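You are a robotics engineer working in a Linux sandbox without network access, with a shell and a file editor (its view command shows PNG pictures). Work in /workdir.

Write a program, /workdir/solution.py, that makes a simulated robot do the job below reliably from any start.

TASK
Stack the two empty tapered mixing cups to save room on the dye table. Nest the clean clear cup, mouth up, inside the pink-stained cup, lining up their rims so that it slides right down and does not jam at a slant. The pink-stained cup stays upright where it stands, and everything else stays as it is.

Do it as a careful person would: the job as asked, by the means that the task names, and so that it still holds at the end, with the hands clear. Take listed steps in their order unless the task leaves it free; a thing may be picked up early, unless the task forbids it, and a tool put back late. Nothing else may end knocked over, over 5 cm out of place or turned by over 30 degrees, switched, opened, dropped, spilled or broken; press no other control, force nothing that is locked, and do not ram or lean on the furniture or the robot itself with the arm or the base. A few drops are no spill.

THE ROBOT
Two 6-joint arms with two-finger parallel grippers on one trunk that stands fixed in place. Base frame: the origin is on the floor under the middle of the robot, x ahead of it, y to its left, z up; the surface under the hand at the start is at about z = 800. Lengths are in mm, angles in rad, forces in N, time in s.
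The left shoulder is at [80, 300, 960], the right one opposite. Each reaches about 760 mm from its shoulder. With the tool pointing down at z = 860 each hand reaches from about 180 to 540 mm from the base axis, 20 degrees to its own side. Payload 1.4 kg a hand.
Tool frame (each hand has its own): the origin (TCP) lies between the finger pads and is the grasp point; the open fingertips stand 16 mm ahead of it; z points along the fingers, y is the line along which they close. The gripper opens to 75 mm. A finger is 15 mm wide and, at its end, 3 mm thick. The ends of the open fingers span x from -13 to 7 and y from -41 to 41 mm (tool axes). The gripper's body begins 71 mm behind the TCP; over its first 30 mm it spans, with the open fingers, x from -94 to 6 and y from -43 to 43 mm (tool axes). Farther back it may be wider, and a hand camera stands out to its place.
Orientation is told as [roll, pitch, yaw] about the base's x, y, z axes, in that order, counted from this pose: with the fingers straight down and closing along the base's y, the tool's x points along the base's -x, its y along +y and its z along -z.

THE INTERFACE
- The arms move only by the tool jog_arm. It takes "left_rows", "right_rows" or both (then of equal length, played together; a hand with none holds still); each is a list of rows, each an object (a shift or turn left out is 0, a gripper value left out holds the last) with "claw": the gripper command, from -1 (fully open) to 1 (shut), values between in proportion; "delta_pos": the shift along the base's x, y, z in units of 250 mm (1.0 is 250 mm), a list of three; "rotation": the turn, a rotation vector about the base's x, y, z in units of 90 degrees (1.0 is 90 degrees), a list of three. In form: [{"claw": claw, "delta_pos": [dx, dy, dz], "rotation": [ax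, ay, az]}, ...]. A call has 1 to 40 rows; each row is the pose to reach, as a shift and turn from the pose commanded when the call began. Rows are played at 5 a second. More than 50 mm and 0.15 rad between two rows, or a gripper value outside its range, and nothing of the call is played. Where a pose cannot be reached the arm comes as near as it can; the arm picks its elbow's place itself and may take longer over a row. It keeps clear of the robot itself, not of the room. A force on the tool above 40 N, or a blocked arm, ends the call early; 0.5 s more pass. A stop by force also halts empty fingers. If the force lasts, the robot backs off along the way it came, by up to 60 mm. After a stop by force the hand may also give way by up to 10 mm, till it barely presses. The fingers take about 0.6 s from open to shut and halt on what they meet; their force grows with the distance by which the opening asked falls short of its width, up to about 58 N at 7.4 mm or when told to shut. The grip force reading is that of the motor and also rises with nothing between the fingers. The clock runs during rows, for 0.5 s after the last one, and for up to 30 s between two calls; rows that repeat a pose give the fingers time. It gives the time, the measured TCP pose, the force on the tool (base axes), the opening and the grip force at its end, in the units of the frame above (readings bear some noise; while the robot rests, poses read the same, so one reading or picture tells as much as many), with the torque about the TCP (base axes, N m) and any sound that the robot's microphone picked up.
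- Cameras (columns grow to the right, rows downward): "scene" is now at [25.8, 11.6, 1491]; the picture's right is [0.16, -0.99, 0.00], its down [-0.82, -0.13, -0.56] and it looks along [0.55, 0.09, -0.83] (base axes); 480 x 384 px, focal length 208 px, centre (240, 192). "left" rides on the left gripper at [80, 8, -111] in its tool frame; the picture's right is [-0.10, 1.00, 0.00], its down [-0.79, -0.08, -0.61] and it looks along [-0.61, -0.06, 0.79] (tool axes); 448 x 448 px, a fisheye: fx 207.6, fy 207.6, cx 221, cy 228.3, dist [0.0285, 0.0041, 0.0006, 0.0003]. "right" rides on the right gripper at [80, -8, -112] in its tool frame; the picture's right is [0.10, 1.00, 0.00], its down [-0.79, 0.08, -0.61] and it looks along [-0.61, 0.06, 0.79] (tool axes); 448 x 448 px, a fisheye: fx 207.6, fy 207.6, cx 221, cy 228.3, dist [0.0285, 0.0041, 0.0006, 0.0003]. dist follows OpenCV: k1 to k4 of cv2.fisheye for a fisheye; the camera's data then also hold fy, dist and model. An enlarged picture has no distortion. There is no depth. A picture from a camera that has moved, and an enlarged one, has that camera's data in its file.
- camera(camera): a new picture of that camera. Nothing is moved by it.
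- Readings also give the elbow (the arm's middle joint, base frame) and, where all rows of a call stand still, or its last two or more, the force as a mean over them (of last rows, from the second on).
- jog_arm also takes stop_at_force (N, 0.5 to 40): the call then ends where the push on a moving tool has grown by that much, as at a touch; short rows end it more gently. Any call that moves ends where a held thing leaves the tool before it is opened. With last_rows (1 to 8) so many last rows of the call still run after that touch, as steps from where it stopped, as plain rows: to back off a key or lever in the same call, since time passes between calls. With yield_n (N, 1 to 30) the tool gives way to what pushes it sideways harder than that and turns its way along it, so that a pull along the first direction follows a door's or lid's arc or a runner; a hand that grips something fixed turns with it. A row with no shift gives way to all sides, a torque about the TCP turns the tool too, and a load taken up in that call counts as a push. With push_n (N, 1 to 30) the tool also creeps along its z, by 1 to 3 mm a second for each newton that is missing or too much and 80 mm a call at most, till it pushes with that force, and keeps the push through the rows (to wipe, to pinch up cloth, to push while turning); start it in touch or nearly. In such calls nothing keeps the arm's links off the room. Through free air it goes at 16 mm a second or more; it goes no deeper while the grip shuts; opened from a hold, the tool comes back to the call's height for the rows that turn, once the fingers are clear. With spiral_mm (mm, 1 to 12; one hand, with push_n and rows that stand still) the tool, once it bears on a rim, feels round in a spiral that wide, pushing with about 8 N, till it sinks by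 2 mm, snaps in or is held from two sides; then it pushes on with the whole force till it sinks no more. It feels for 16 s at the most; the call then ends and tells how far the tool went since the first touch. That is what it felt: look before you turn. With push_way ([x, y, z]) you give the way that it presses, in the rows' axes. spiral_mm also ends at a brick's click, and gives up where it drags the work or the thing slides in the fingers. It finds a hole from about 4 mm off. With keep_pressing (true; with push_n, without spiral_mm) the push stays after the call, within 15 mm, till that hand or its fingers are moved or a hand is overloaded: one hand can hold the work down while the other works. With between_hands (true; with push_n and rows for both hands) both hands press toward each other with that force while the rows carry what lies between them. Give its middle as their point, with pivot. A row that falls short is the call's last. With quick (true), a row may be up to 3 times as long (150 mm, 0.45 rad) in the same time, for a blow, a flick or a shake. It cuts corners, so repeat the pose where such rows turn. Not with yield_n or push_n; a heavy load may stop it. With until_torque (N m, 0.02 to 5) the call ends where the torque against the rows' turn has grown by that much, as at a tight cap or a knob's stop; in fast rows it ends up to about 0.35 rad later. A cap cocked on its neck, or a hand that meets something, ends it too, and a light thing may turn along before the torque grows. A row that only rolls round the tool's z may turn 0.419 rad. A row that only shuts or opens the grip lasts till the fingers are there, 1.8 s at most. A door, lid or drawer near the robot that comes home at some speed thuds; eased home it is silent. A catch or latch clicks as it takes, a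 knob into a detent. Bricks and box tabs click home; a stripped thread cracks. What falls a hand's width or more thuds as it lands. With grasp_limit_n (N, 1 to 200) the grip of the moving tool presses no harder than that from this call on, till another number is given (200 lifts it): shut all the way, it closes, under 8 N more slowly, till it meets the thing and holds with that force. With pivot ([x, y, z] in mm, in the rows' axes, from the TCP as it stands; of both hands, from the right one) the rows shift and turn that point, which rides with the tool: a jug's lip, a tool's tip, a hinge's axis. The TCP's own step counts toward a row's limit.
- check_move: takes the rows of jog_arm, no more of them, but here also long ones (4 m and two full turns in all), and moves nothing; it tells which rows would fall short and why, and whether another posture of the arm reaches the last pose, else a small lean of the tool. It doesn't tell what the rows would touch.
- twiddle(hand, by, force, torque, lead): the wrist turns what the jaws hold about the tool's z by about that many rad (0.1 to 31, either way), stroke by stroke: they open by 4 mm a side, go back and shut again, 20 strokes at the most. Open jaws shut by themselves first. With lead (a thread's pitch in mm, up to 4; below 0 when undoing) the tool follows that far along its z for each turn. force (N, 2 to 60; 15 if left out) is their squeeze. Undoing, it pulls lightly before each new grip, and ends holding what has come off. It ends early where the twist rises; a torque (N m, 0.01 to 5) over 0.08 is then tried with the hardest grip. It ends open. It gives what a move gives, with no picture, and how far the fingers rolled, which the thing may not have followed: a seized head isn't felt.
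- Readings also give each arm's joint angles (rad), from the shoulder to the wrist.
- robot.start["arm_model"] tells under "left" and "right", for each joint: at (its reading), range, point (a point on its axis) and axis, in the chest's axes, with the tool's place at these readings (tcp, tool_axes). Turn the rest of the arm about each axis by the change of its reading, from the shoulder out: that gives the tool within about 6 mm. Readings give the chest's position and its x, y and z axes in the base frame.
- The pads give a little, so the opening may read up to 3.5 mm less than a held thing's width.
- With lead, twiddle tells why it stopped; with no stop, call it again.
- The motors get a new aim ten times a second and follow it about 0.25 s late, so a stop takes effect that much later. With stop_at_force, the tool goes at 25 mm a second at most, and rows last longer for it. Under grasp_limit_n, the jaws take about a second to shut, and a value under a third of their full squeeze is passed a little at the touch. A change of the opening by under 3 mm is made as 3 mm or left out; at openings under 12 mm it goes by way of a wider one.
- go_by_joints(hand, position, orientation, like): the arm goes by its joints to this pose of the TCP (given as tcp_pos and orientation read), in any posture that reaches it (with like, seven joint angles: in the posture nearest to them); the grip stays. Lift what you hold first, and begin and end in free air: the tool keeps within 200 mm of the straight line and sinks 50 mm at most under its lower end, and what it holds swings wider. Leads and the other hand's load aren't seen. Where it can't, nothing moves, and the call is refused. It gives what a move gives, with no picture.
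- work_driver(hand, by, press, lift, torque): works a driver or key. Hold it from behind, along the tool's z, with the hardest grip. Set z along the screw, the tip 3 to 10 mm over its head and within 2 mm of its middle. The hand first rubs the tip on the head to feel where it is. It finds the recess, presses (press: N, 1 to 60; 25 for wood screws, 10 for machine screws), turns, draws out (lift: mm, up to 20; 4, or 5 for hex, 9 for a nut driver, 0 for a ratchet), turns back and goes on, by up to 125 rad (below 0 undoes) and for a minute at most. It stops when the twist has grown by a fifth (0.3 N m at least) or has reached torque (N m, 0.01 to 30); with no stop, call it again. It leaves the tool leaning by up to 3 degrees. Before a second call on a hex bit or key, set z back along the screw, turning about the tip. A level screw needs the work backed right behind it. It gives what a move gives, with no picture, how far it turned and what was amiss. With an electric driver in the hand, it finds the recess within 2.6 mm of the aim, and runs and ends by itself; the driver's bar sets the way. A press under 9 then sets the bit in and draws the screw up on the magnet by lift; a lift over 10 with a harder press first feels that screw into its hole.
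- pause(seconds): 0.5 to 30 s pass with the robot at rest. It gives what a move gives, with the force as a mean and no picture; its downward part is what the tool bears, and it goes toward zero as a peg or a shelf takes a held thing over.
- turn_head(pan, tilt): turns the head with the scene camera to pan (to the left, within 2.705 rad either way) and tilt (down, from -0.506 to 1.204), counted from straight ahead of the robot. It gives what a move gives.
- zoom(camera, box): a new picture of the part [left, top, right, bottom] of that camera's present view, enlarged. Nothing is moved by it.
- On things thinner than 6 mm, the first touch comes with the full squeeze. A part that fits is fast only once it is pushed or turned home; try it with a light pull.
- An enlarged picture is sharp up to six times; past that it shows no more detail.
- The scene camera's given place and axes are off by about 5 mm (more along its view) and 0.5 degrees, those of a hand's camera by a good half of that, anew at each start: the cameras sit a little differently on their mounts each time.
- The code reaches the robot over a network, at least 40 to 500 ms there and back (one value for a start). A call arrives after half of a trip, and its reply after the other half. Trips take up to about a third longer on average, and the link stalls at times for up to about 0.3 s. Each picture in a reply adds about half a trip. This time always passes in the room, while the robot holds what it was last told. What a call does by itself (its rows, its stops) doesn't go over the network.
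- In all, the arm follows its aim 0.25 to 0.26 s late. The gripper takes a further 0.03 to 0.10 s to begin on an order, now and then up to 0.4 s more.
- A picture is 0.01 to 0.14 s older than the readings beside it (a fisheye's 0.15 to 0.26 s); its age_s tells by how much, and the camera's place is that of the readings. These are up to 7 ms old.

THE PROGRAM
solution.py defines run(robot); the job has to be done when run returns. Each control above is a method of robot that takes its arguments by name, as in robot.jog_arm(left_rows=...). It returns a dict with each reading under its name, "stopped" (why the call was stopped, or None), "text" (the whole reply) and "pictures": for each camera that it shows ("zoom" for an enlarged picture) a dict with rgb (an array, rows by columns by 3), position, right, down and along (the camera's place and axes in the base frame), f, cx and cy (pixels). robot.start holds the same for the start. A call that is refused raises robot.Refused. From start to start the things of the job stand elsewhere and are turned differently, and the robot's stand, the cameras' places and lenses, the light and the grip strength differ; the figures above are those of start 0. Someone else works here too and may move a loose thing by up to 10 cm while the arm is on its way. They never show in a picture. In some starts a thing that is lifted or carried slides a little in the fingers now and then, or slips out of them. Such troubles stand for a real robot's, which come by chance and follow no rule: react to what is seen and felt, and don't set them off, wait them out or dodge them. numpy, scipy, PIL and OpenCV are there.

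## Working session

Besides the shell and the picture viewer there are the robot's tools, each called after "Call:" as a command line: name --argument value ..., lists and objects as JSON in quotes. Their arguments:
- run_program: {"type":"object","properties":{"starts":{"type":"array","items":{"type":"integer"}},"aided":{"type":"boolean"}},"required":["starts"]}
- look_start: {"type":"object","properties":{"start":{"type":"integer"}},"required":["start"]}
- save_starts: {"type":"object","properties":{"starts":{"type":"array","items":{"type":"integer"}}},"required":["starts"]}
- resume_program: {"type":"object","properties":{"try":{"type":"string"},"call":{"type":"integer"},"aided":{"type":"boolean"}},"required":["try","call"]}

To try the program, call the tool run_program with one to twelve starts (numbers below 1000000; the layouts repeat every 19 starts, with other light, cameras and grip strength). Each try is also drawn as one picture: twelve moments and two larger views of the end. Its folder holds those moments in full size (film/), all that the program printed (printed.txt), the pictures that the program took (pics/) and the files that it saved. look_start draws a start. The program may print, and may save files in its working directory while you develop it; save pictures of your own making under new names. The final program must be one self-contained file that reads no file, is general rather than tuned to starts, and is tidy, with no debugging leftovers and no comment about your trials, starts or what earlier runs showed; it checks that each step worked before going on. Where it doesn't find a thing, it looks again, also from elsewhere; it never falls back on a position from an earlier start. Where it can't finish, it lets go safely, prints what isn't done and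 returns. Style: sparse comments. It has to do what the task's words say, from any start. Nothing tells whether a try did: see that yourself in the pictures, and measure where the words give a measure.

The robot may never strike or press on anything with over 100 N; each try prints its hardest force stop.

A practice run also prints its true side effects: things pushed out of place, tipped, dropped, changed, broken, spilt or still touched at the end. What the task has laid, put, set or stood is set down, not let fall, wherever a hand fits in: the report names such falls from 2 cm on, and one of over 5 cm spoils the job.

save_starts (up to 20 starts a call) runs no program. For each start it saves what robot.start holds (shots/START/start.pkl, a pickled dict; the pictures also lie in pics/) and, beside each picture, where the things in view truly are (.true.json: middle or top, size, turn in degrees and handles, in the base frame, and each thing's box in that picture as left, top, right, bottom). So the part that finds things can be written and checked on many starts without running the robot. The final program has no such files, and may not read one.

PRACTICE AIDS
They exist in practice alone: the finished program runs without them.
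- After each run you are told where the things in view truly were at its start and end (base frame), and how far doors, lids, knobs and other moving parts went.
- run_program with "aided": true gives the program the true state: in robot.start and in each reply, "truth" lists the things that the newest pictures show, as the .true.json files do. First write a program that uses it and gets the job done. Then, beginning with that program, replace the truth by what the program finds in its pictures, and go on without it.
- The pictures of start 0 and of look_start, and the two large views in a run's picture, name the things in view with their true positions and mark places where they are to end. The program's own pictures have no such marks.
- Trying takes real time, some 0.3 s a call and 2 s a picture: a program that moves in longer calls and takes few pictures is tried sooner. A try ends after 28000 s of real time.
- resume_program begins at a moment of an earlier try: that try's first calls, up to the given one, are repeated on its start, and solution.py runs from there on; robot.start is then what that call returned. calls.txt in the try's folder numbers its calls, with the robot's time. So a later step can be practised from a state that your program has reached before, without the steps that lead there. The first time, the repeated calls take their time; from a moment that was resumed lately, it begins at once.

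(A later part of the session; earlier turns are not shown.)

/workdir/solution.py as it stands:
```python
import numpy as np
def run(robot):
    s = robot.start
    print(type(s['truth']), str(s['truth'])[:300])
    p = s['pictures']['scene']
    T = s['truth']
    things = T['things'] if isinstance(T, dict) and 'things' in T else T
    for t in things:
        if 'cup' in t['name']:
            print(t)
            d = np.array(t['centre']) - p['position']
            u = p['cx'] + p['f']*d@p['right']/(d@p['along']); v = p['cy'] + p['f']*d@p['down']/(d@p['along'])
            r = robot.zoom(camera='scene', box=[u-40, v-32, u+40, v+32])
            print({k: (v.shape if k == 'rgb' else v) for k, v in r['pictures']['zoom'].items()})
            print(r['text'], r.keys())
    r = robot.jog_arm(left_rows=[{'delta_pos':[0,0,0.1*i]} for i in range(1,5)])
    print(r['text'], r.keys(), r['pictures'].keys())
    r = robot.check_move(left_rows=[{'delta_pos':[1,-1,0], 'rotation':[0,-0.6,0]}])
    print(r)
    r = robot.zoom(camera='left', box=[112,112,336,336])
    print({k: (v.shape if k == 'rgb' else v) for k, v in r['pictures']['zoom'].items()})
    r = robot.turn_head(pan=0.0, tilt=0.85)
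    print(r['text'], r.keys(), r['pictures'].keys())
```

```bash
cd /workdir; python3 -c "
import cv2,numpy as np
a=cv2.imread('runs/002_start0/pics/001_zoom.png');b=cv2.imread('runs/002_start0/pics/002_zoom.png')
cv2.imwrite('/tmp/a.png',cv2.resize(np.hstack([a[70:310,140:340],b[70:310,140:340]]),None,fx=3,fy=3,interpolation=cv2.INTER_CUBIC))"
```

```text
(no output)
```

View /tmp/a.png

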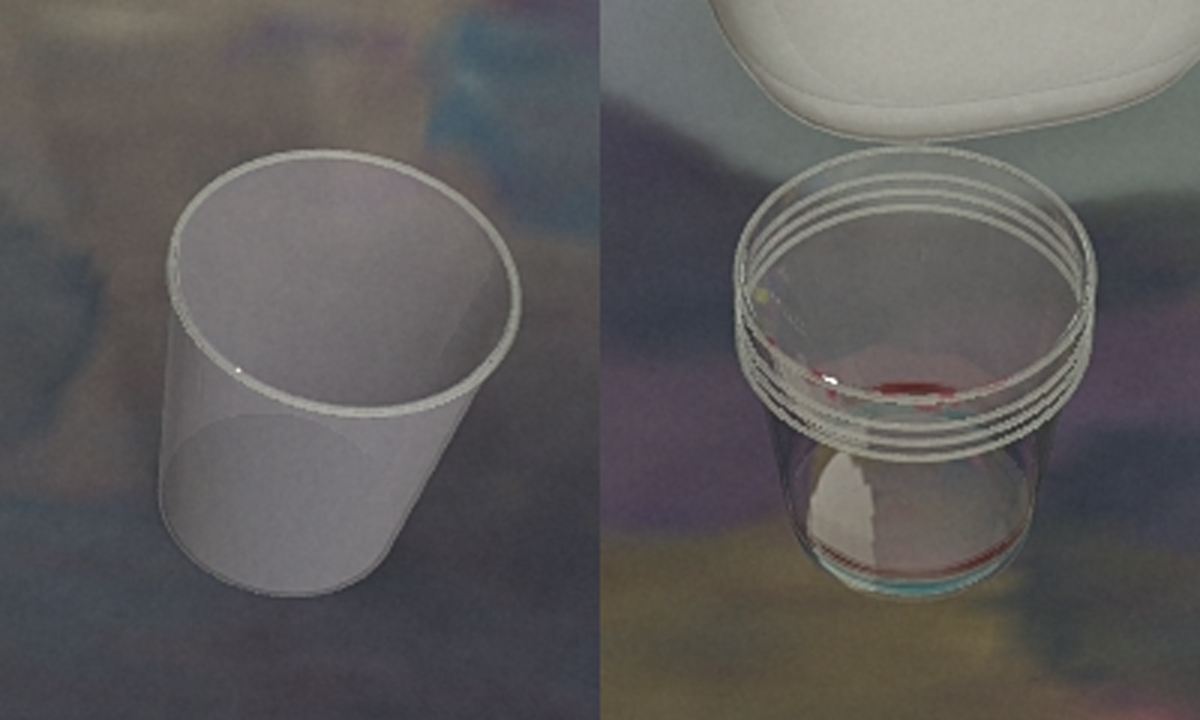

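View /workdir/runs/002_start0/film.png

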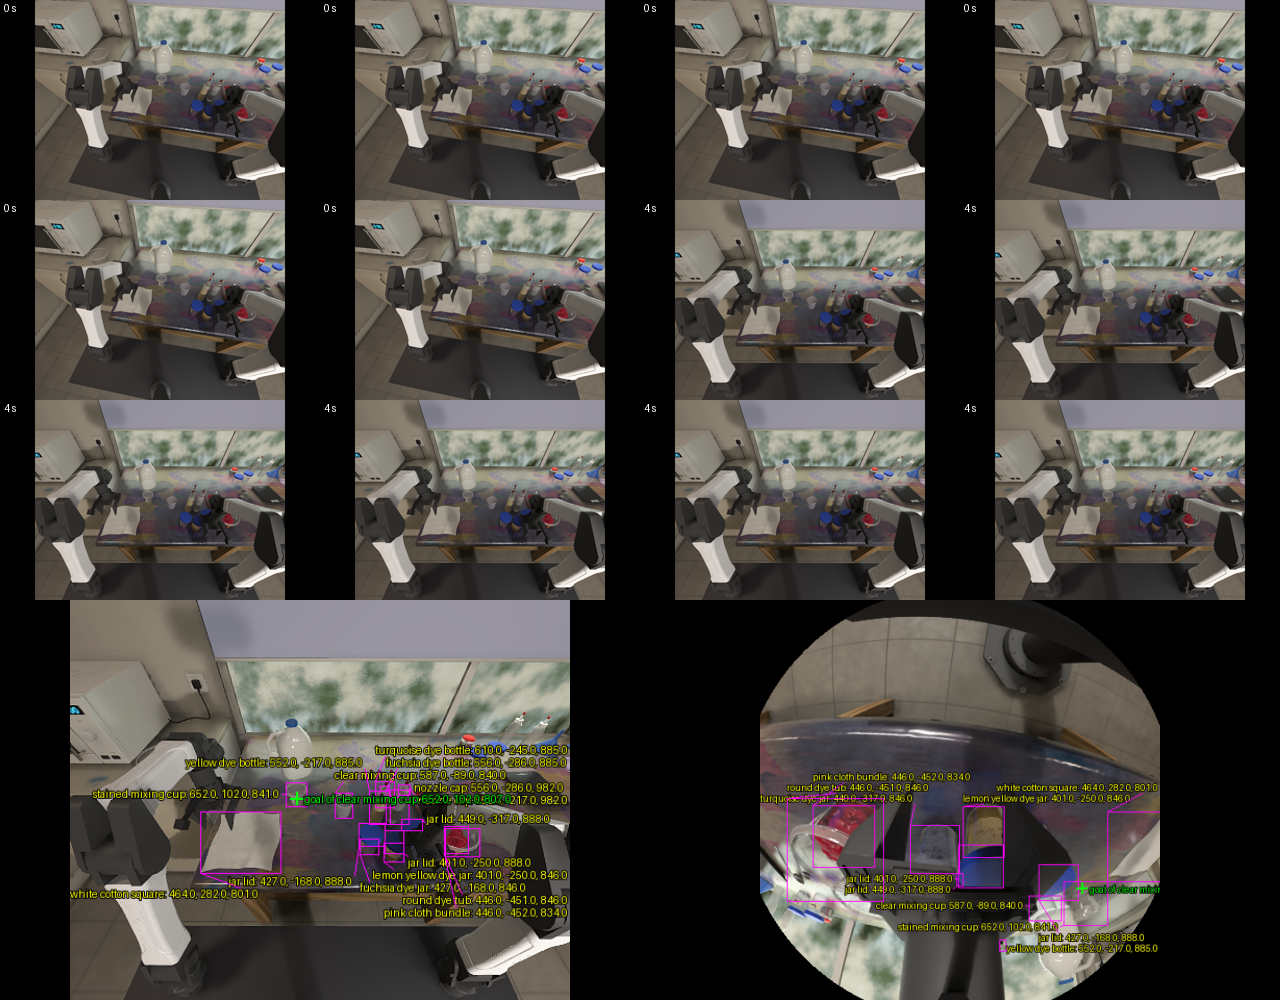

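```bash
cd /workdir; cat > dev/base.py <<'E'
import numpy as np, cv2
from scipy.spatial.transform import Rotation as Rot
R0 = np.diag([-1., 1., -1.])
UP = np.array([0, 0, 1.])
def rot(rpy): return Rot.from_euler('xyz', rpy).as_matrix() @ R0
def fk(model, q, chest=np.array([0,0,960.])):
    R = np.eye(3); t = np.zeros(3)
    for a, p, ax, v in zip(model['at'], model['point'], model['axis'], q):
        ax = np.array(ax, float); p = np.array(p, float)
        if not ax.any(): continue
        Q = Rot.from_rotvec(ax/np.linalg.norm(ax)*(v-a)).as_matrix()
        t = R@(p-Q@p)+t; R = R@Q
    return R@np.array(model['tcp'])+t+chest, R@np.array(model['tool_axes']).T
class Arm:
    def __init__(s, robot, hand, r=None):
        s.robot, s.hand = robot, hand
        s.take(r or robot.start); s.cp, s.cR = s.p.copy(), s.R.copy()
    def take(s, r):
        s.r = r; s.p = np.array(r[s.hand+'_tcp_pos']); s.R = rot(r[s.hand+'_orientation'])
    def go(s, p, R, claw=None, step=25, hold=1, **kw):
        d = np.array(p)-s.cp; w = Rot.from_matrix(R@s.cR.T).as_rotvec()
        n = int(min(38, max(1, np.ceil(max(np.linalg.norm(d)/step, np.linalg.norm(w)/0.09)))))
        rows = []
        for k in list(range(1, n+1))+[n]*hold:
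            u = k/n; u = 0.5*u+0.5*u*u*(3-2*u)
            row = {'delta_pos': list(d*u/250), 'rotation': list(w*u/(np.pi/2))}
            if claw is not None: row['claw'] = claw
            rows.append(row)
        r = s.robot.jog_arm(**{s.hand+'_rows': rows}, **kw)
        s.take(r); s.cp, s.cR = np.array(p, float), R
        print('go', s.hand, np.round(p,1), 'err', np.round(s.p-s.cp,1), np.round(np.degrees(Rot.from_matrix(s.R@R.T).as_rotvec()),1), 'F', r[s.hand+'_force'], 'open', r[s.hand+'_opening'], r[s.hand+'_gripper_force'], 'q', r[s.hand+'_joint angles'], r['stopped'], 't', r['t'])
        return r
def truth(r, name):
    for t in r['truth']:
        if t['name'].startswith(name): return t
def zoom_at(robot, p, X, k=6):
    d = np.array(X)-p['position']
    u = p['cx'] + p['f']*d@p['right']/(d@p['along']); v = p['cy'] + p['f']*d@p['down']/(d@p['along'])
    return robot.zoom(camera='scene', box=[u-240/k, v-192/k, u+240/k, v+192/k])
E
cat > dev/e1.py <<'E'
def run(robot):
    s = robot.start
    c = np.array(truth(s, 'clear')['centre']); t = np.array(truth(s, 'stained')['centre'])
    L = Arm(robot, 'left')
    yaw = np.arctan2(c[1]-300, c[0]-60); u = np.array([np.cos(yaw), np.sin(yaw), 0])
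    R = rot([0, -np.radians(55), yaw])
    L.go(L.cp+[0,0,70], L.cR)
    for back, z in [(120, 960), (80, 920), (60, 870), (0, 930), (0, 900)]:
        P = c-back*u; P[2] = z
        L.go(P, R)
        robot.camera(camera='left')
        zoom_at(robot, s['pictures']['scene'], P, 4)
    robot.camera(camera='right')
E
cat dev/base.py dev/e1.py > solution.py
python3 - <<'E'
import sys; sys.path.insert(0,'dev')
from base import *
import pickle
from scipy.optimize import least_squares
d=pickle.load(open('shots/0/start.pkl','rb')); m=d['arm_model']['left']
lo=np.array([r[0] for r in m['range']])-1e-6; hi=np.array([r[1] for r in m['range']])+1e-6
for p in [0,20,30,40,45,50,55,60,65,70,80,90]:
    out=[]
    for z in (840,880,980):
        R=rot([0,-np.radians(p),0]); q=np.array(m['at']); ok=[]
        for r in range(250,800,5):
            f=lambda q:np.r_[fk(m,q)[0]-[60+r,300,z],200*Rot.from_matrix(fk(m,q)[1]@R.T).as_rotvec()]
            s=least_squares(f,q,bounds=(lo,hi),max_nfev=15); 
            if s.cost<0.5: ok.append(r); q=s.x
            elif ok: break
        out.append((min(ok),max(ok)) if ok else None)
    print(p,out)
E
```

```text
0 [(350, 375), (340, 370), None]
20 [None, (445, 445), (375, 375)]
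30 [None, None, (445, 445)]
40 [None, None, None]
45 [None, None, None]
50 [None, None, None]
55 [None, None, None]
60 [None, None, None]
65 [None, None, None]
70 [None, None, None]
80 [None, None, None]
90 [None, None, None]
```

Call:
run_program --starts '[0]' --aided true

```text
start 0: the program ran to its end; ended at 13 s after 17 calls; force stops 0; side effects: none; picture: runs/003_start0/film.png
truly, at the start (base frame, mm): clear mixing cup middle [587.0, -89.0, 840.0], turned -42.0 degrees; stained mixing cup middle [652.0, 102.0, 841.0], turned 152.0 degrees; jar lid middle [401.0, -250.0, 888.0], turned -90.0 degrees; white cotton square middle [464.0, 282.0, 801.0], its own corners [[330.0, 403.0, 802.0], [338.0, 166.0, 801.0], [581.0, 169.0, 801.0], [574.0, 406.0, 802.0]], 100% lying open; lemon yellow dye jar middle [401.0, -250.0, 846.0], turned -90.0 degrees; jar lid middle [449.0, -317.0, 888.0], turned -90.0 degrees; turquoise dye jar middle [449.0, -317.0, 846.0], turned -90.0 degrees; jar lid middle [427.0, -168.0, 888.0], turned -90.0 degrees; fuchsia dye jar middle [427.0, -168.0, 846.0], turned -90.0 degrees; round dye tub middle [446.0, -451.0, 846.0], turned -80.0 degrees; pink cloth bundle middle [446.0, -452.0, 834.0]; fuchsia dye bottle middle [556.0, -286.0, 885.0], turned -90.0 degrees; yellow dye bottle middle [552.0, -217.0, 885.0], turned -90.0 degrees; nozzle cap middle [556.0, -286.0, 982.0], turned -90.0 degrees; nozzle cap middle [552.0, -217.0, 982.0], turned -90.0 degrees; turquoise dye bottle middle [610.0, -245.0, 885.0], turned -90.0 degrees
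truly, at the end (base frame, mm): clear mixing cup middle [587.0, -89.0, 840.0], turned -42.0 degrees; stained mixing cup middle [652.0, 102.0, 841.0], turned 152.0 degrees; jar lid middle [401.0, -250.0, 888.0], turned -90.0 degrees; lemon yellow dye jar middle [401.0, -250.0, 846.0], turned -90.0 degrees; yellow dye bottle middle [552.0, -217.0, 885.0], turned -90.0 degrees; jar lid middle [449.0, -317.0, 888.0], turned -90.0 degrees; turquoise dye jar middle [449.0, -317.0, 846.0], turned -90.0 degrees; nozzle cap middle [552.0, -217.0, 982.0], turned -90.0 degrees; turquoise dye bottle middle [610.0, -245.0, 885.0], turned -90.0 degrees; red nozzle tip middle [552.0, -217.0, 1003.0], turned -90.0 degrees; nozzle cap middle [610.0, -245.0, 982.0], turned -90.0 degrees; jar lid middle [427.0, -168.0, 888.0], turned -90.0 degrees; fuchsia dye jar middle [427.0, -168.0, 846.0], turned -90.0 degrees; red nozzle tip middle [610.0, -245.0, 1003.0], turned -90.0 degrees; fuchsia dye bottle middle [556.0, -286.0, 885.0], turned -90.0 degrees; round dye tub middle [446.0, -451.0, 846.0], turned -80.0 degrees
go left [397.2 302.  955.4] err [-2.1 -0.6 -3. ] [ 0.   0.9 -0.1] F [1.4, 0.0, -0.9] open 75.1 0.0 q [0.0, 0.431, 0.0, 1.412, 1.312, 1.578, -0.003] None t 1.4
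go left [490.5 -17.7 960. ] err [-0.6  1.3  5.6] [-0.7 -0.2  0.3] F [0.6, 0.0, 2.3] open 75.1 0.1 q [0.634, 0.377, 0.0, 1.705, 0.087, 1.569, 0.007] None t 5.0
go left [522.6 -41.5 920. ] err [-3.2  3.1  0.7] [-0.3  0.2  0.3] F [-5.3, 2.5, -1.0] open 75.1 0.1 q [0.634, 0.569, 0.0, 1.597, 0.016, 1.569, 0.005] None t 6.9
go left [538.7 -53.4 870. ] err [-3.   2.6  2.5] [-0.2  0.3  0.3] F [-5.5, 4.2, 0.7] open 75.1 0.0 q [0.635, 0.719, 0.0, 1.552, -0.087, 1.571, 0.007] None t 8.8
go left [587. -89. 930.] err [-1.2  1.7  6.9] [-0.8 -0.6  0.3] F [-12.1, 9.3, -2.3] open 75.1 0.1 q [0.634, 0.902, 0.0, 0.97, 0.293, 1.569, 0.005] None t 10.9
go left [587. -89. 900.] err [-0.9  0.7 11.6] [-0.9 -0.6  0.2] F [-0.4, -0.6, 1.6] open 75.1 0.1 q [0.635, 0.918, 0.0, 1.044, 0.201, 1.571, 0.007] None t 12.6
```

```bash
cd /workdir; ls runs/003_start0/pics | grep png; cat > dev/mont.py <<'E'
import sys,cv2,numpy as np
def mont(files,out,cols=3,h=448,flip=True):
    ims=[]
    for f in files:
        im=cv2.imread(f)
        if flip and im.shape[0]==im.shape[1]: im=im[::-1,::-1].copy()
        im=cv2.resize(im,(int(im.shape[1]*h/im.shape[0]),h),interpolation=cv2.INTER_CUBIC if h>im.shape[0] else cv2.INTER_AREA)
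        cv2.putText(im,f.split('/')[-1][:-4],(3,14),0,0.45,(0,255,255),1); ims.append(im)
    w=max(i.shape[1] for i in ims)
    ims=[np.pad(i,((0,0),(0,w-i.shape[1]),(0,0))) for i in ims]
    while len(ims)%cols: ims.append(np.zeros_like(ims[0]))
    cv2.imwrite(out,np.vstack([np.hstack(ims[i:i+cols]) for i in range(0,len(ims),cols)]))
if __name__=='__main__': mont(sys.argv[4:],sys.argv[1],int(sys.argv[2]),int(sys.argv[3]))
E
python3 dev/mont.py /tmp/a.png 3 520 runs/003_start0/pics/0[01][1-9]_left.png runs/003_start0/pics/017_right.png; python3 dev/mont.py /tmp/b.png 3 384 runs/003_start0/pics/*zoom.png
```

```text
000_left.png
000_right.png
000_scene.png
004_left.png
005_zoom.png
007_left.png
008_zoom.png
010_left.png
011_zoom.png
014_left.png
015_zoom.png
017_left.png
018_zoom.png
019_right.png[ WARN:0@0.046] global loadsave.cpp:275 findDecoder imread_('runs/003_start0/pics/017_right.png'): can't open/read file: check file path/integrity
Traceback (most recent call last):
  File "/workdir/dev/mont.py", line 13, in <module>
    if __name__=='__main__': mont(sys.argv[4:],sys.argv[1],int(sys.argv[2]),int(sys.argv[3]))
                             ~~~~^^^^^^^^^^^^^^^^^^^^^^^^^^^^^^^^^^^^^^^^^^^^^^^^^^^^^^^^^^^^
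  File "/workdir/dev/mont.py", line 6, in mont
    if flip and im.shape[0]==im.shape[1]: im=im[::-1,::-1].copy()
                ^^^^^^^^
AttributeError: 'NoneType' object has no attribute 'shape'
```

View /tmp/a.png

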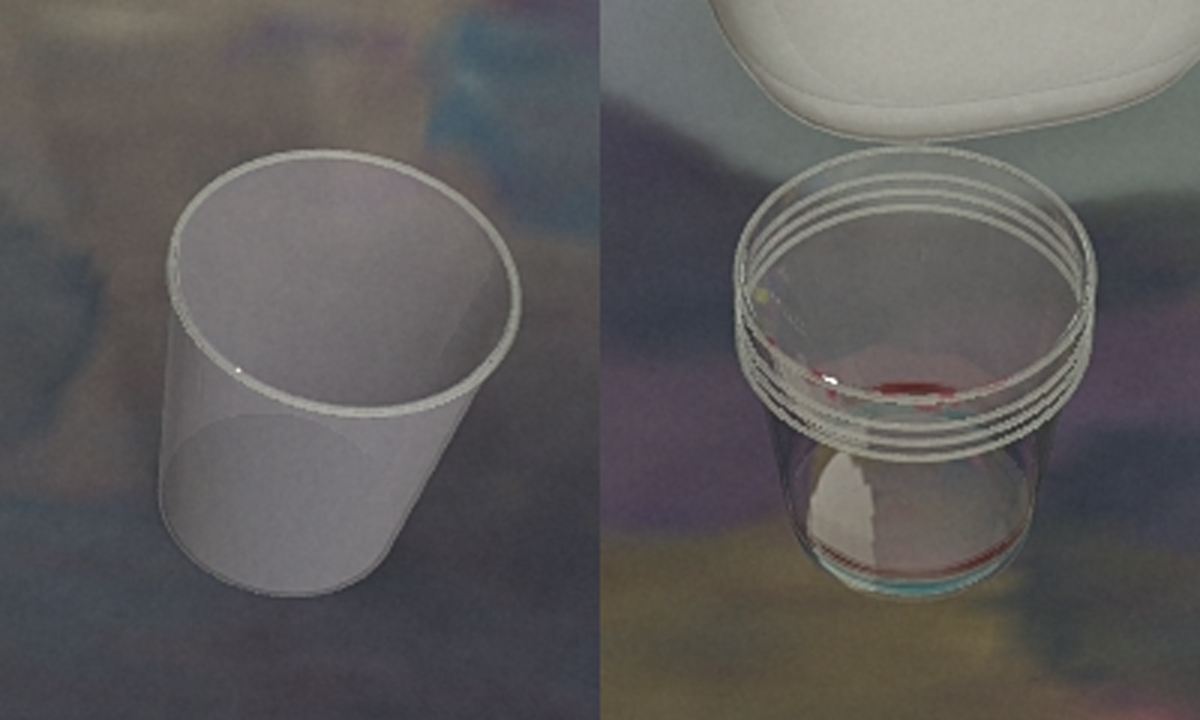

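View /tmp/b.png

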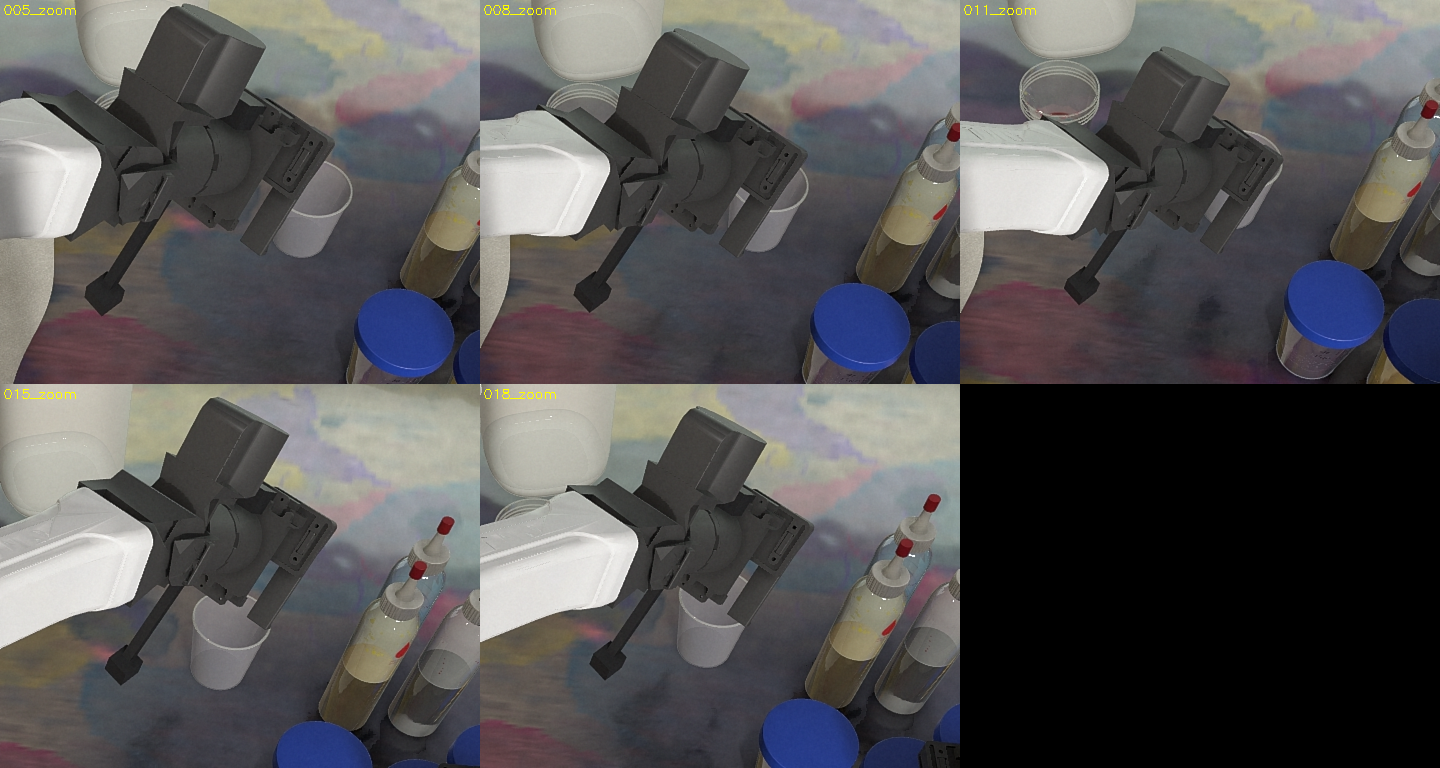

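```bash
cd /workdir; python3 dev/mont.py /tmp/a.png 3 520 runs/003_start0/pics/0{04,07,10,14,17}_left.png runs/003_start0/pics/019_right.png
```

```text
(no output)
```

View /tmp/a.png

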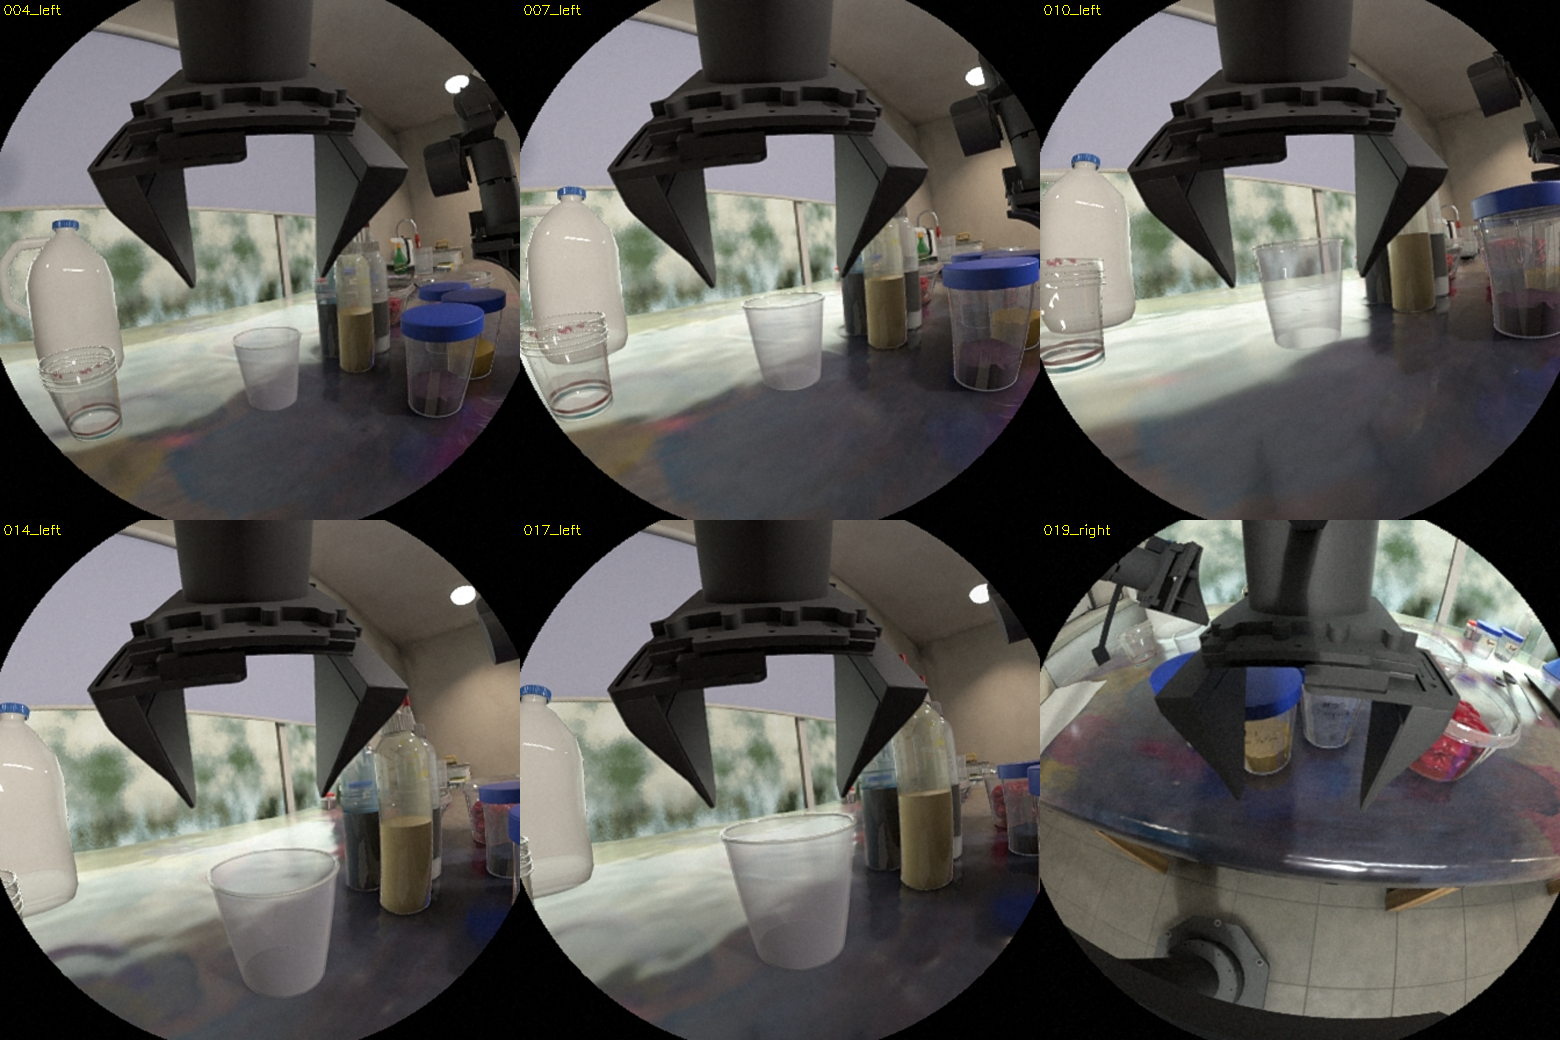

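```bash
cd /workdir; cat > dev/e2.py <<'E'
def run(robot):
    s = robot.start
    L = Arm(robot, 'left')
    L.go(L.cp+[0,0,70], L.cR)
    sc = s['pictures']['scene']
    P = np.array([480,130,1080.])
    v = P-sc['position']; v/=np.linalg.norm(v)
    z = np.array([0.5,-0.85,0.]); z = z-v*(z@v); z/=np.linalg.norm(z)
    R1 = rot([0,-np.radians(80),-0.6])
    L.go(P, R1)
    for y in [v]:
        y = y if y@R1[:,1]>0 else -y
        R = np.c_[np.cross(y,z), y, z]
        print(R)
        L.go(P, R); L.go(P, R, claw=1, hold=4)
        zoom_at(robot, sc, P-25*z, 6)
    x = v if v@R1[:,0]>0 else -v
    R = np.c_[x, np.cross(z,x), z]
    L.go(P, R)
    zoom_at(robot, sc, P-25*z, 6)
    L.go(P, R, claw=0.3, hold=4)
    zoom_at(robot, sc, P-25*z, 6)
    robot.zoom(camera='left', box=[150,150,300,300])
    L.go(P, R, claw=-1, hold=4)
    zoom_at(robot, sc, P-25*z, 6)
    robot.zoom(camera='left', box=[150,150,300,300])
E
cat dev/base.py dev/e2.py > solution.py
```

```text
(no output)
```

Call:
run_program --starts '[0]'

```text
start 0: the program ran to its end; ended at 20 s after 13 calls; force stops 0; side effects: none; picture: runs/004_start0/film.png
truly, at the start (base frame, mm): clear mixing cup middle [587.0, -89.0, 840.0], turned -42.0 degrees; stained mixing cup middle [652.0, 102.0, 841.0], turned 152.0 degrees; jar lid middle [401.0, -250.0, 888.0], turned -90.0 degrees; white cotton square middle [464.0, 282.0, 801.0], its own corners [[330.0, 403.0, 802.0], [338.0, 166.0, 801.0], [581.0, 169.0, 801.0], [574.0, 406.0, 802.0]], 100% lying open; lemon yellow dye jar middle [401.0, -250.0, 846.0], turned -90.0 degrees; jar lid middle [449.0, -317.0, 888.0], turned -90.0 degrees; turquoise dye jar middle [449.0, -317.0, 846.0], turned -90.0 degrees; jar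 lid middle [427.0, -168.0, 888.0], turned -90.0 degrees; fuchsia dye jar middle [427.0, -168.0, 846.0], turned -90.0 degrees; round dye tub middle [446.0, -451.0, 846.0], turned -80.0 degrees; pink cloth bundle middle [446.0, -452.0, 834.0]; fuchsia dye bottle middle [556.0, -286.0, 885.0], turned -90.0 degrees; yellow dye bottle middle [552.0, -217.0, 885.0], turned -90.0 degrees; nozzle cap middle [556.0, -286.0, 982.0], turned -90.0 degrees; nozzle cap middle [552.0, -217.0, 982.0], turned -90.0 degrees; turquoise dye bottle middle [610.0, -245.0, 885.0], turned -90.0 degrees
truly, at the end (base frame, mm): clear mixing cup middle [587.0, -89.0, 840.0], turned -42.0 degrees; stained mixing cup middle [652.0, 102.0, 841.0], turned 152.0 degrees; jar lid middle [401.0, -250.0, 888.0], turned -90.0 degrees; lemon yellow dye jar middle [401.0, -250.0, 846.0], turned -90.0 degrees; jar lid middle [449.0, -317.0, 888.0], turned -90.0 degrees; turquoise dye jar middle [449.0, -317.0, 846.0], turned -90.0 degrees; jar lid middle [427.0, -168.0, 888.0], turned -90.0 degrees; fuchsia dye jar middle [427.0, -168.0, 846.0], turned -90.0 degrees; round dye tub middle [446.0, -451.0, 846.0], turned -80.0 degrees; pink cloth bundle middle [446.0, -452.0, 834.0]; fuchsia dye bottle middle [556.0, -286.0, 885.0], turned -90.0 degrees; yellow dye bottle middle [552.0, -217.0, 885.0], turned -90.0 degrees; nozzle cap middle [556.0, -286.0, 982.0], turned -90.0 degrees; nozzle cap middle [552.0, -217.0, 982.0], turned -90.0 degrees; turquoise dye bottle middle [610.0, -245.0, 885.0], turned -90.0 degrees; white cotton square middle [464.0, 282.0, 801.0], its own corners [[330.0, 403.0, 802.0], [338.0, 166.0, 801.0], [581.0, 169.0, 801.0], [574.0, 406.0, 802.0]], 100% lying open
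go left [397.2 302.  955.4] err [-2.2 -0.6 -2.9] [ 0.   0.9 -0.1] F [1.4, 0.0, -1.0] open 75.1 0.0 q [-0.002, 0.431, 0.0, 1.412, 1.312, 1.578, -0.003] None t 1.4
go left [ 480.  130. 1080.] err [0.3 1.6 6.1] [-0.2 -0.3  0.3] F [-1.1, 0.9, 1.9] open 75.1 0.1 q [0.272, -0.147, 0.0, 2.161, -0.269, 1.253, -0.056] None t 5.7
[[-0.58020592  0.72801438  0.36517961]
 [-0.3412976   0.18977742 -0.92059789]
 [-0.73951135 -0.65877127  0.13835958]]
go left [ 480.  130. 1080.] err [-1.9 -0.8  1.4] [0.1 0.3 0.1] F [-3.7, -1.3, 0.1] open 75.1 0.1 q [0.007, 0.328, 0.0, 2.086, -1.187, 0.41, 1.049] None t 8.8
go left [ 480.  130. 1080.] err [-2.1 -0.8  1.4] [ 0.2  0.1 -0.2] F [-3.8, -1.4, 0.2] open 0.0 39.2 q [0.007, 0.333, 0.0, 2.084, -1.196, 0.405, 1.052] None t 10.8
go left [ 480.  130. 1080.] err [ 1.7  0.6 -1.6] [-0.3  0.6 -0.1] F [3.0, 0.8, -0.2] open 0.0 39.5 q [0.073, 0.164, 0.0, 2.325, -1.227, 0.469, -0.552] None t 15.4
go left [ 480.  130. 1080.] err [ 1.5  0.3 -1.5] [-0.2  0.7 -0.2] F [2.7, 1.5, -1.0] open 25.8 0.0 q [0.073, 0.164, 0.0, 2.325, -1.227, 0.469, -0.553] None t 17.5
go left [ 480.  130. 1080.] err [ 1.5  0.3 -1.5] [-0.2  0.6 -0.2] F [2.9, 0.2, -1.3] open 74.5 0.0 q [0.073, 0.164, 0.0, 2.325, -1.227, 0.469, -0.555] None t 19.8
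```

```bash
cd /workdir; ls runs/004_start0/pics | grep zoom.png; python3 dev/mont.py /tmp/a.png 3 480 runs/004_start0/pics/*zoom.png
```

```text
007_zoom.png
009_zoom.png
012_zoom.png
013_zoom.png
015_zoom.png
016_zoom.png
```

View /tmp/a.png

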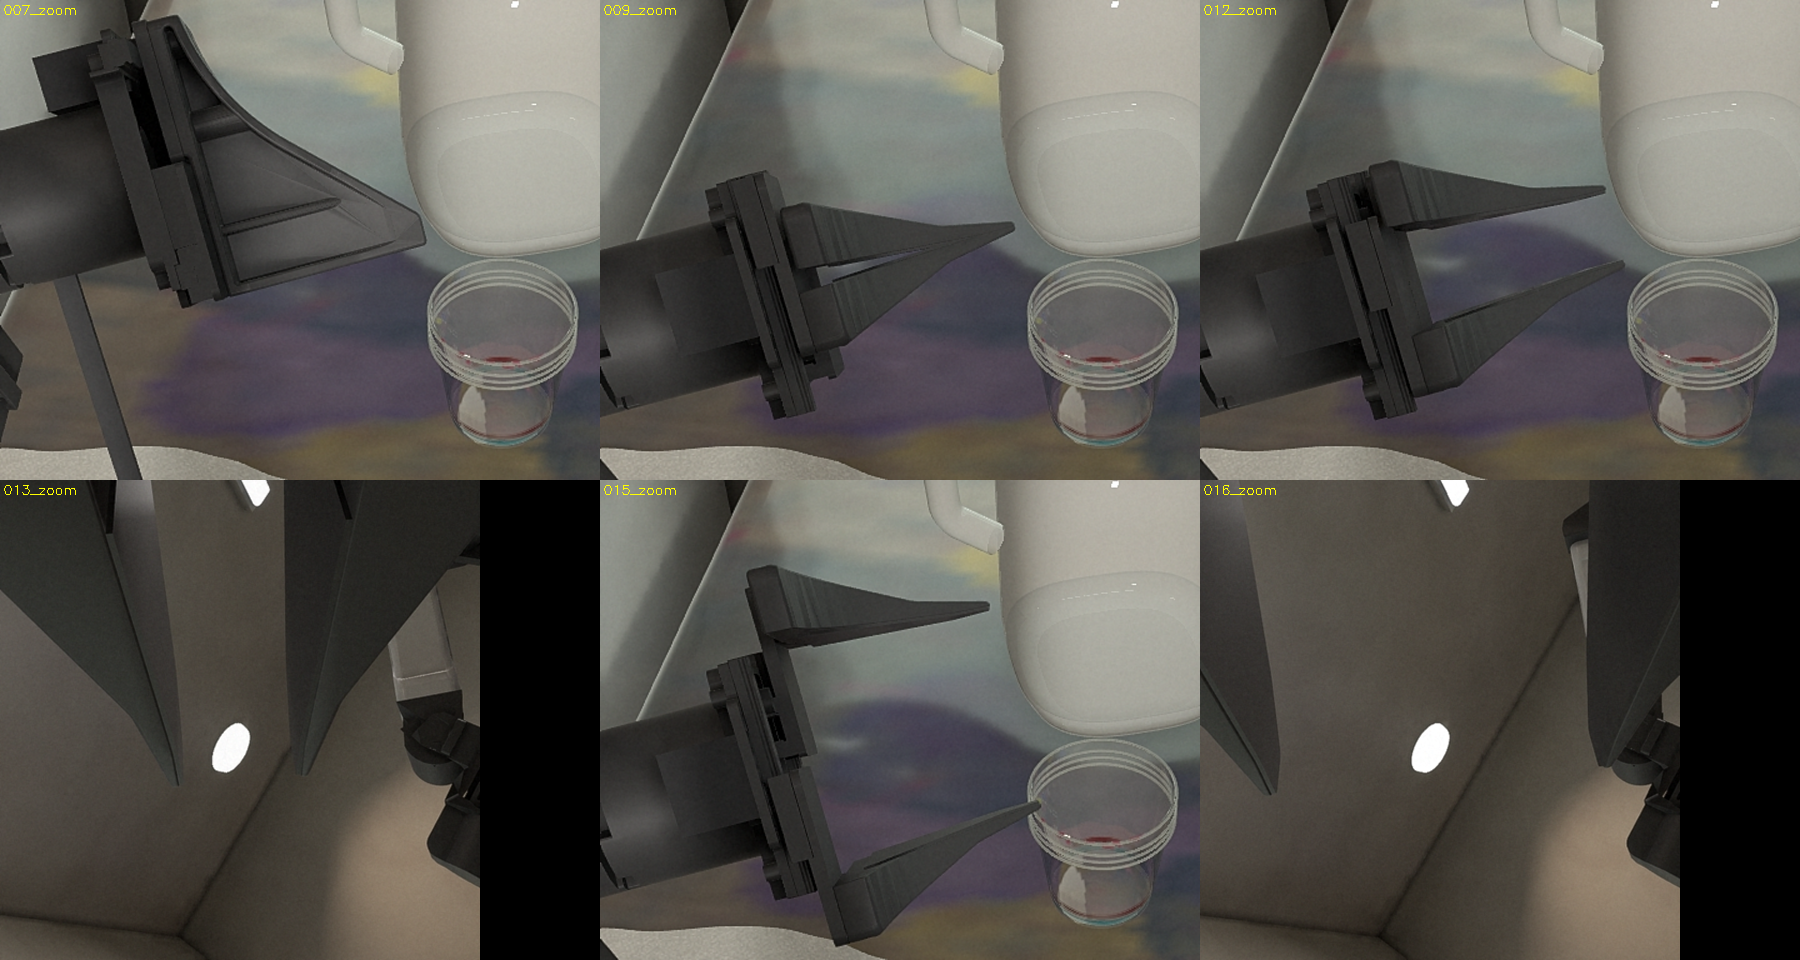

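```bash
cd /workdir; cat > dev/e3.py <<'E'
def pose_at(c, pitch=60, roll=7, side=1):
    yaw = np.arctan2(c[1]-300, c[0]-60)+side*35/np.hypot(c[1]-300, c[0]-60)
    u = np.array([np.cos(yaw), np.sin(yaw), 0]); l = np.cross(UP, u)
    R = Rot.from_rotvec(-side*u*np.radians(roll)).as_matrix()@rot([0, -np.radians(pitch), yaw])
    return np.array([c[0], c[1], 0])+side*35*l, R, u, l
def settle(L, P, R, n=2, **kw):
    L.go(P+L.off, R, **kw)
    for _ in range(n):
        e = P-L.p
        if np.linalg.norm(e) < 1.5: break
        L.go(L.cp+e, R)
def cups(r):
    for n in ('clear', 'stained'):
        t = truth(r, n)
        if t: print('   ', n, t['centre'], t['tilt'], t['foot_top_z'], t['yaw'])
def run(robot):
    s = robot.start; sc = s['pictures']['scene']
    c = np.array(truth(s, 'clear')['centre']); t = np.array(truth(s, 'stained')['centre'])
    L = Arm(robot, 'left'); L.off = np.zeros(3)
    def look(X):
        robot.camera(camera='left'); cups(zoom_at(robot, sc, X, 6))
    P, R, u, l = pose_at(c)
    L.go(L.cp+[0,0,70], L.cR)
    L.go(P+[0,0,930], R, claw=0.1)
    look(c+[0,0,30])
    settle(L, P+[0,0,876], R, step=10)
    look(c+[0,0,30])
    L.go(L.cp, R, claw=1, hold=6, grasp_limit_n=15)
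    look(c+[0,0,30])
    L.go(P+[0,0,985], R, step=12)
    look(c+[0,0,100])
    P, R, u, l = pose_at(t)
    settle(L, P+[0,0,985], R, step=15)
    look(t+[0,0,70])
    settle(L, P+[0,0,945], R, step=6)
    look(t+[0,0,50])
    settle(L, P+[0,0,903], R, step=6)
    look(t+[0,0,30])
    L.go(L.cp, R, claw=0.4, hold=5)
    look(t+[0,0,30])
    L.go(L.cp+[0,0,60], R, step=10)
    look(t+[0,0,30])
E
cat dev/base.py dev/e3.py > solution.py
```

```text
(no output)
```

Call:
run_program --starts '[0]' --aided true

```text
start 0: the program ran to its end; ended at 43 s after 35 calls; force stops 0; side effects: none; picture: runs/005_start0/film.png
truly, at the start (base frame, mm): clear mixing cup middle [587.0, -89.0, 840.0], turned -42.0 degrees; stained mixing cup middle [652.0, 102.0, 841.0], turned 152.0 degrees; jar lid middle [401.0, -250.0, 888.0], turned -90.0 degrees; white cotton square middle [464.0, 282.0, 801.0], its own corners [[330.0, 403.0, 802.0], [338.0, 166.0, 801.0], [581.0, 169.0, 801.0], [574.0, 406.0, 802.0]], 100% lying open; lemon yellow dye jar middle [401.0, -250.0, 846.0], turned -90.0 degrees; jar lid middle [449.0, -317.0, 888.0], turned -90.0 degrees; turquoise dye jar middle [449.0, -317.0, 846.0], turned -90.0 degrees; jar lid middle [427.0, -168.0, 888.0], turned -90.0 degrees; fuchsia dye jar middle [427.0, -168.0, 846.0], turned -90.0 degrees; round dye tub middle [446.0, -451.0, 846.0], turned -80.0 degrees; pink cloth bundle middle [446.0, -452.0, 834.0]; fuchsia dye bottle middle [556.0, -286.0, 885.0], turned -90.0 degrees; yellow dye bottle middle [552.0, -217.0, 885.0], turned -90.0 degrees; nozzle cap middle [556.0, -286.0, 982.0], turned -90.0 degrees; nozzle cap middle [552.0, -217.0, 982.0], turned -90.0 degrees; turquoise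 dye bottle middle [610.0, -245.0, 885.0], turned -90.0 degrees
truly, at the end (base frame, mm): clear mixing cup middle [601.0, -63.0, 840.0], turned -24.0 degrees; stained mixing cup middle [656.0, 115.0, 841.0], turned 152.0 degrees; jar lid middle [401.0, -250.0, 888.0], turned -90.0 degrees; lemon yellow dye jar middle [401.0, -250.0, 846.0], turned -90.0 degrees; jar lid middle [449.0, -317.0, 888.0], turned -90.0 degrees; turquoise dye jar middle [449.0, -317.0, 846.0], turned -90.0 degrees; jar lid middle [427.0, -168.0, 888.0], turned -90.0 degrees; water jug middle [839.0, 142.0, 929.0], turned -68.0 degrees; fuchsia dye jar middle [427.0, -168.0, 846.0], turned -90.0 degrees; round dye tub middle [446.0, -451.0, 846.0], turned -80.0 degrees; pink cloth bundle middle [446.0, -452.0, 834.0]; jug cap middle [848.0, 119.0, 1055.0], turned -68.0 degrees; fuchsia dye bottle middle [556.0, -286.0, 885.0], turned -90.0 degrees; yellow dye bottle middle [552.0, -217.0, 885.0], turned -90.0 degrees; nozzle cap middle [556.0, -286.0, 982.0], turned -90.0 degrees; nozzle cap middle [552.0, -217.0, 982.0], turned -90.0 degrees
is now the measured one t 16.1
    clear [601.0, -63.0, 840.0] 0 [800.0, 880.0] -24.0
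    stained [652.0, 102.0, 841.0] 0 [800.0, 883.0] 152.0
go left [661.2 135.8 985. ] err [ -0.3  -0.4 -59.1] [0.4 2.  0. ] F [4.7, -2.2, -0.7] open 0.0 16.1 q [0.237, 0.744, 0.0, 1.326, 0.056, 1.485, 0.093] None t 20.2
go left [ 661.5  136.1 1044.1] err [ -0.1  -0.2 -60.9] [ 0.5  2.1 -0. ] F [-1.5, -0.2, -1.5] open 0.0 15.9 q [0.237, 0.707, 0.0, 1.155, 0.265, 1.485, 0.093] None t 21.6
go left [ 661.4  136.  1045.9] err [  0.4  -0.2 -60.7] [0.5 2.  0. ] F [-1.3, 0.2, -1.8] open 0.0 15.9 q [0.237, 0.707, 0.0, 1.15, 0.271, 1.484, 0.093] None t 22.7
    clear [601.0, -63.0, 840.0] 0 [800.0, 880.0] -24.0
    stained [652.0, 102.0, 841.0] 0 [800.0, 883.0] 152.0
go left [661.2 135.8 945. ] err [ -0.2   1.3 -41.2] [0.  0.7 0. ] F [-0.1, 0.7, 1.1] open 0.0 15.9 q [0.234, 0.761, 0.0, 1.407, -0.065, 1.482, 0.093] None t 27.4
go left [661.4 134.4 986.2] err [ -4.4   4.4 -66.8] [0.5 2.9 0. ] F [1.4, -1.1, -2.2] open 0.0 15.4 q [0.234, 0.74, 0.0, 1.349, 0.054, 1.482, 0.093] None t 28.6
go left [ 665.7  131.4 1011.8] err [ -1.7   3.7 -61.1] [0.4 2.2 0.1] F [0.1, -0.2, -2.3] open 0.0 15.9 q [0.237, 0.737, 0.0, 1.236, 0.159, 1.485, 0.093] None t 29.8
    clear [601.0, -63.0, 840.0] 0 [800.0, 880.0] -24.0
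    stained [652.0, 102.0, 841.0] 0 [800.0, 883.0] 152.0
go left [661.2 135.8 903. ] err [  2.1   0.2 -40.1] [0.  0.5 0. ] F [-0.3, 0.0, 2.6] open 0.0 15.7 q [0.236, 0.836, 0.0, 1.45, -0.187, 1.485, 0.093] None t 34.9
go left [659.1 135.5 943.1] err [ -4.    2.1 -61.6] [0.5 2.3 0.2] F [-0.1, 1.0, -2.8] open 0.0 16.3 q [0.236, 0.784, 0.0, 1.438, -0.087, 1.485, 0.093] None t 36.2
go left [665.3 133.7 964.6] err [ -3.9   2.6 -61.2] [0.5 2.1 0.1] F [1.9, -0.5, -3.2] open 0.0 16.2 q [0.236, 0.775, 0.0, 1.363, -0.007, 1.485, 0.093] None t 37.2
    clear [601.0, -63.0, 840.0] 0 [800.0, 880.0] -24.0
    stained [654.0, 112.0, 841.0] 0 [800.0, 883.0] 152.0
go left [665.3 133.7 964.6] err [ -3.8   2.6 -61. ] [0.5 2.1 0.1] F [-0.5, 0.1, -1.5] open 22.1 0.1 q [0.236, 0.775, 0.0, 1.363, -0.007, 1.484, 0.093] None t 39.7
    clear [601.0, -63.0, 840.0] 0 [800.0, 880.0] -24.0
    stained [656.0, 115.0, 841.0] 0 [800.0, 883.0] 152.0
go left [ 665.3  133.7 1024.6] err [ -0.7   1.9 -65. ] [0.4 2.2 0.1] F [0.7, 0.1, -2.5] open 22.1 0.0 q [0.236, 0.733, 0.0, 1.206, 0.194, 1.484, 0.093] None t 42.2
    clear [601.0, -63.0, 840.0] 0 [800.0, 880.0] -24.0
    stained [656.0, 115.0, 841.0] 0 [800.0, 883.0] 152.0
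```

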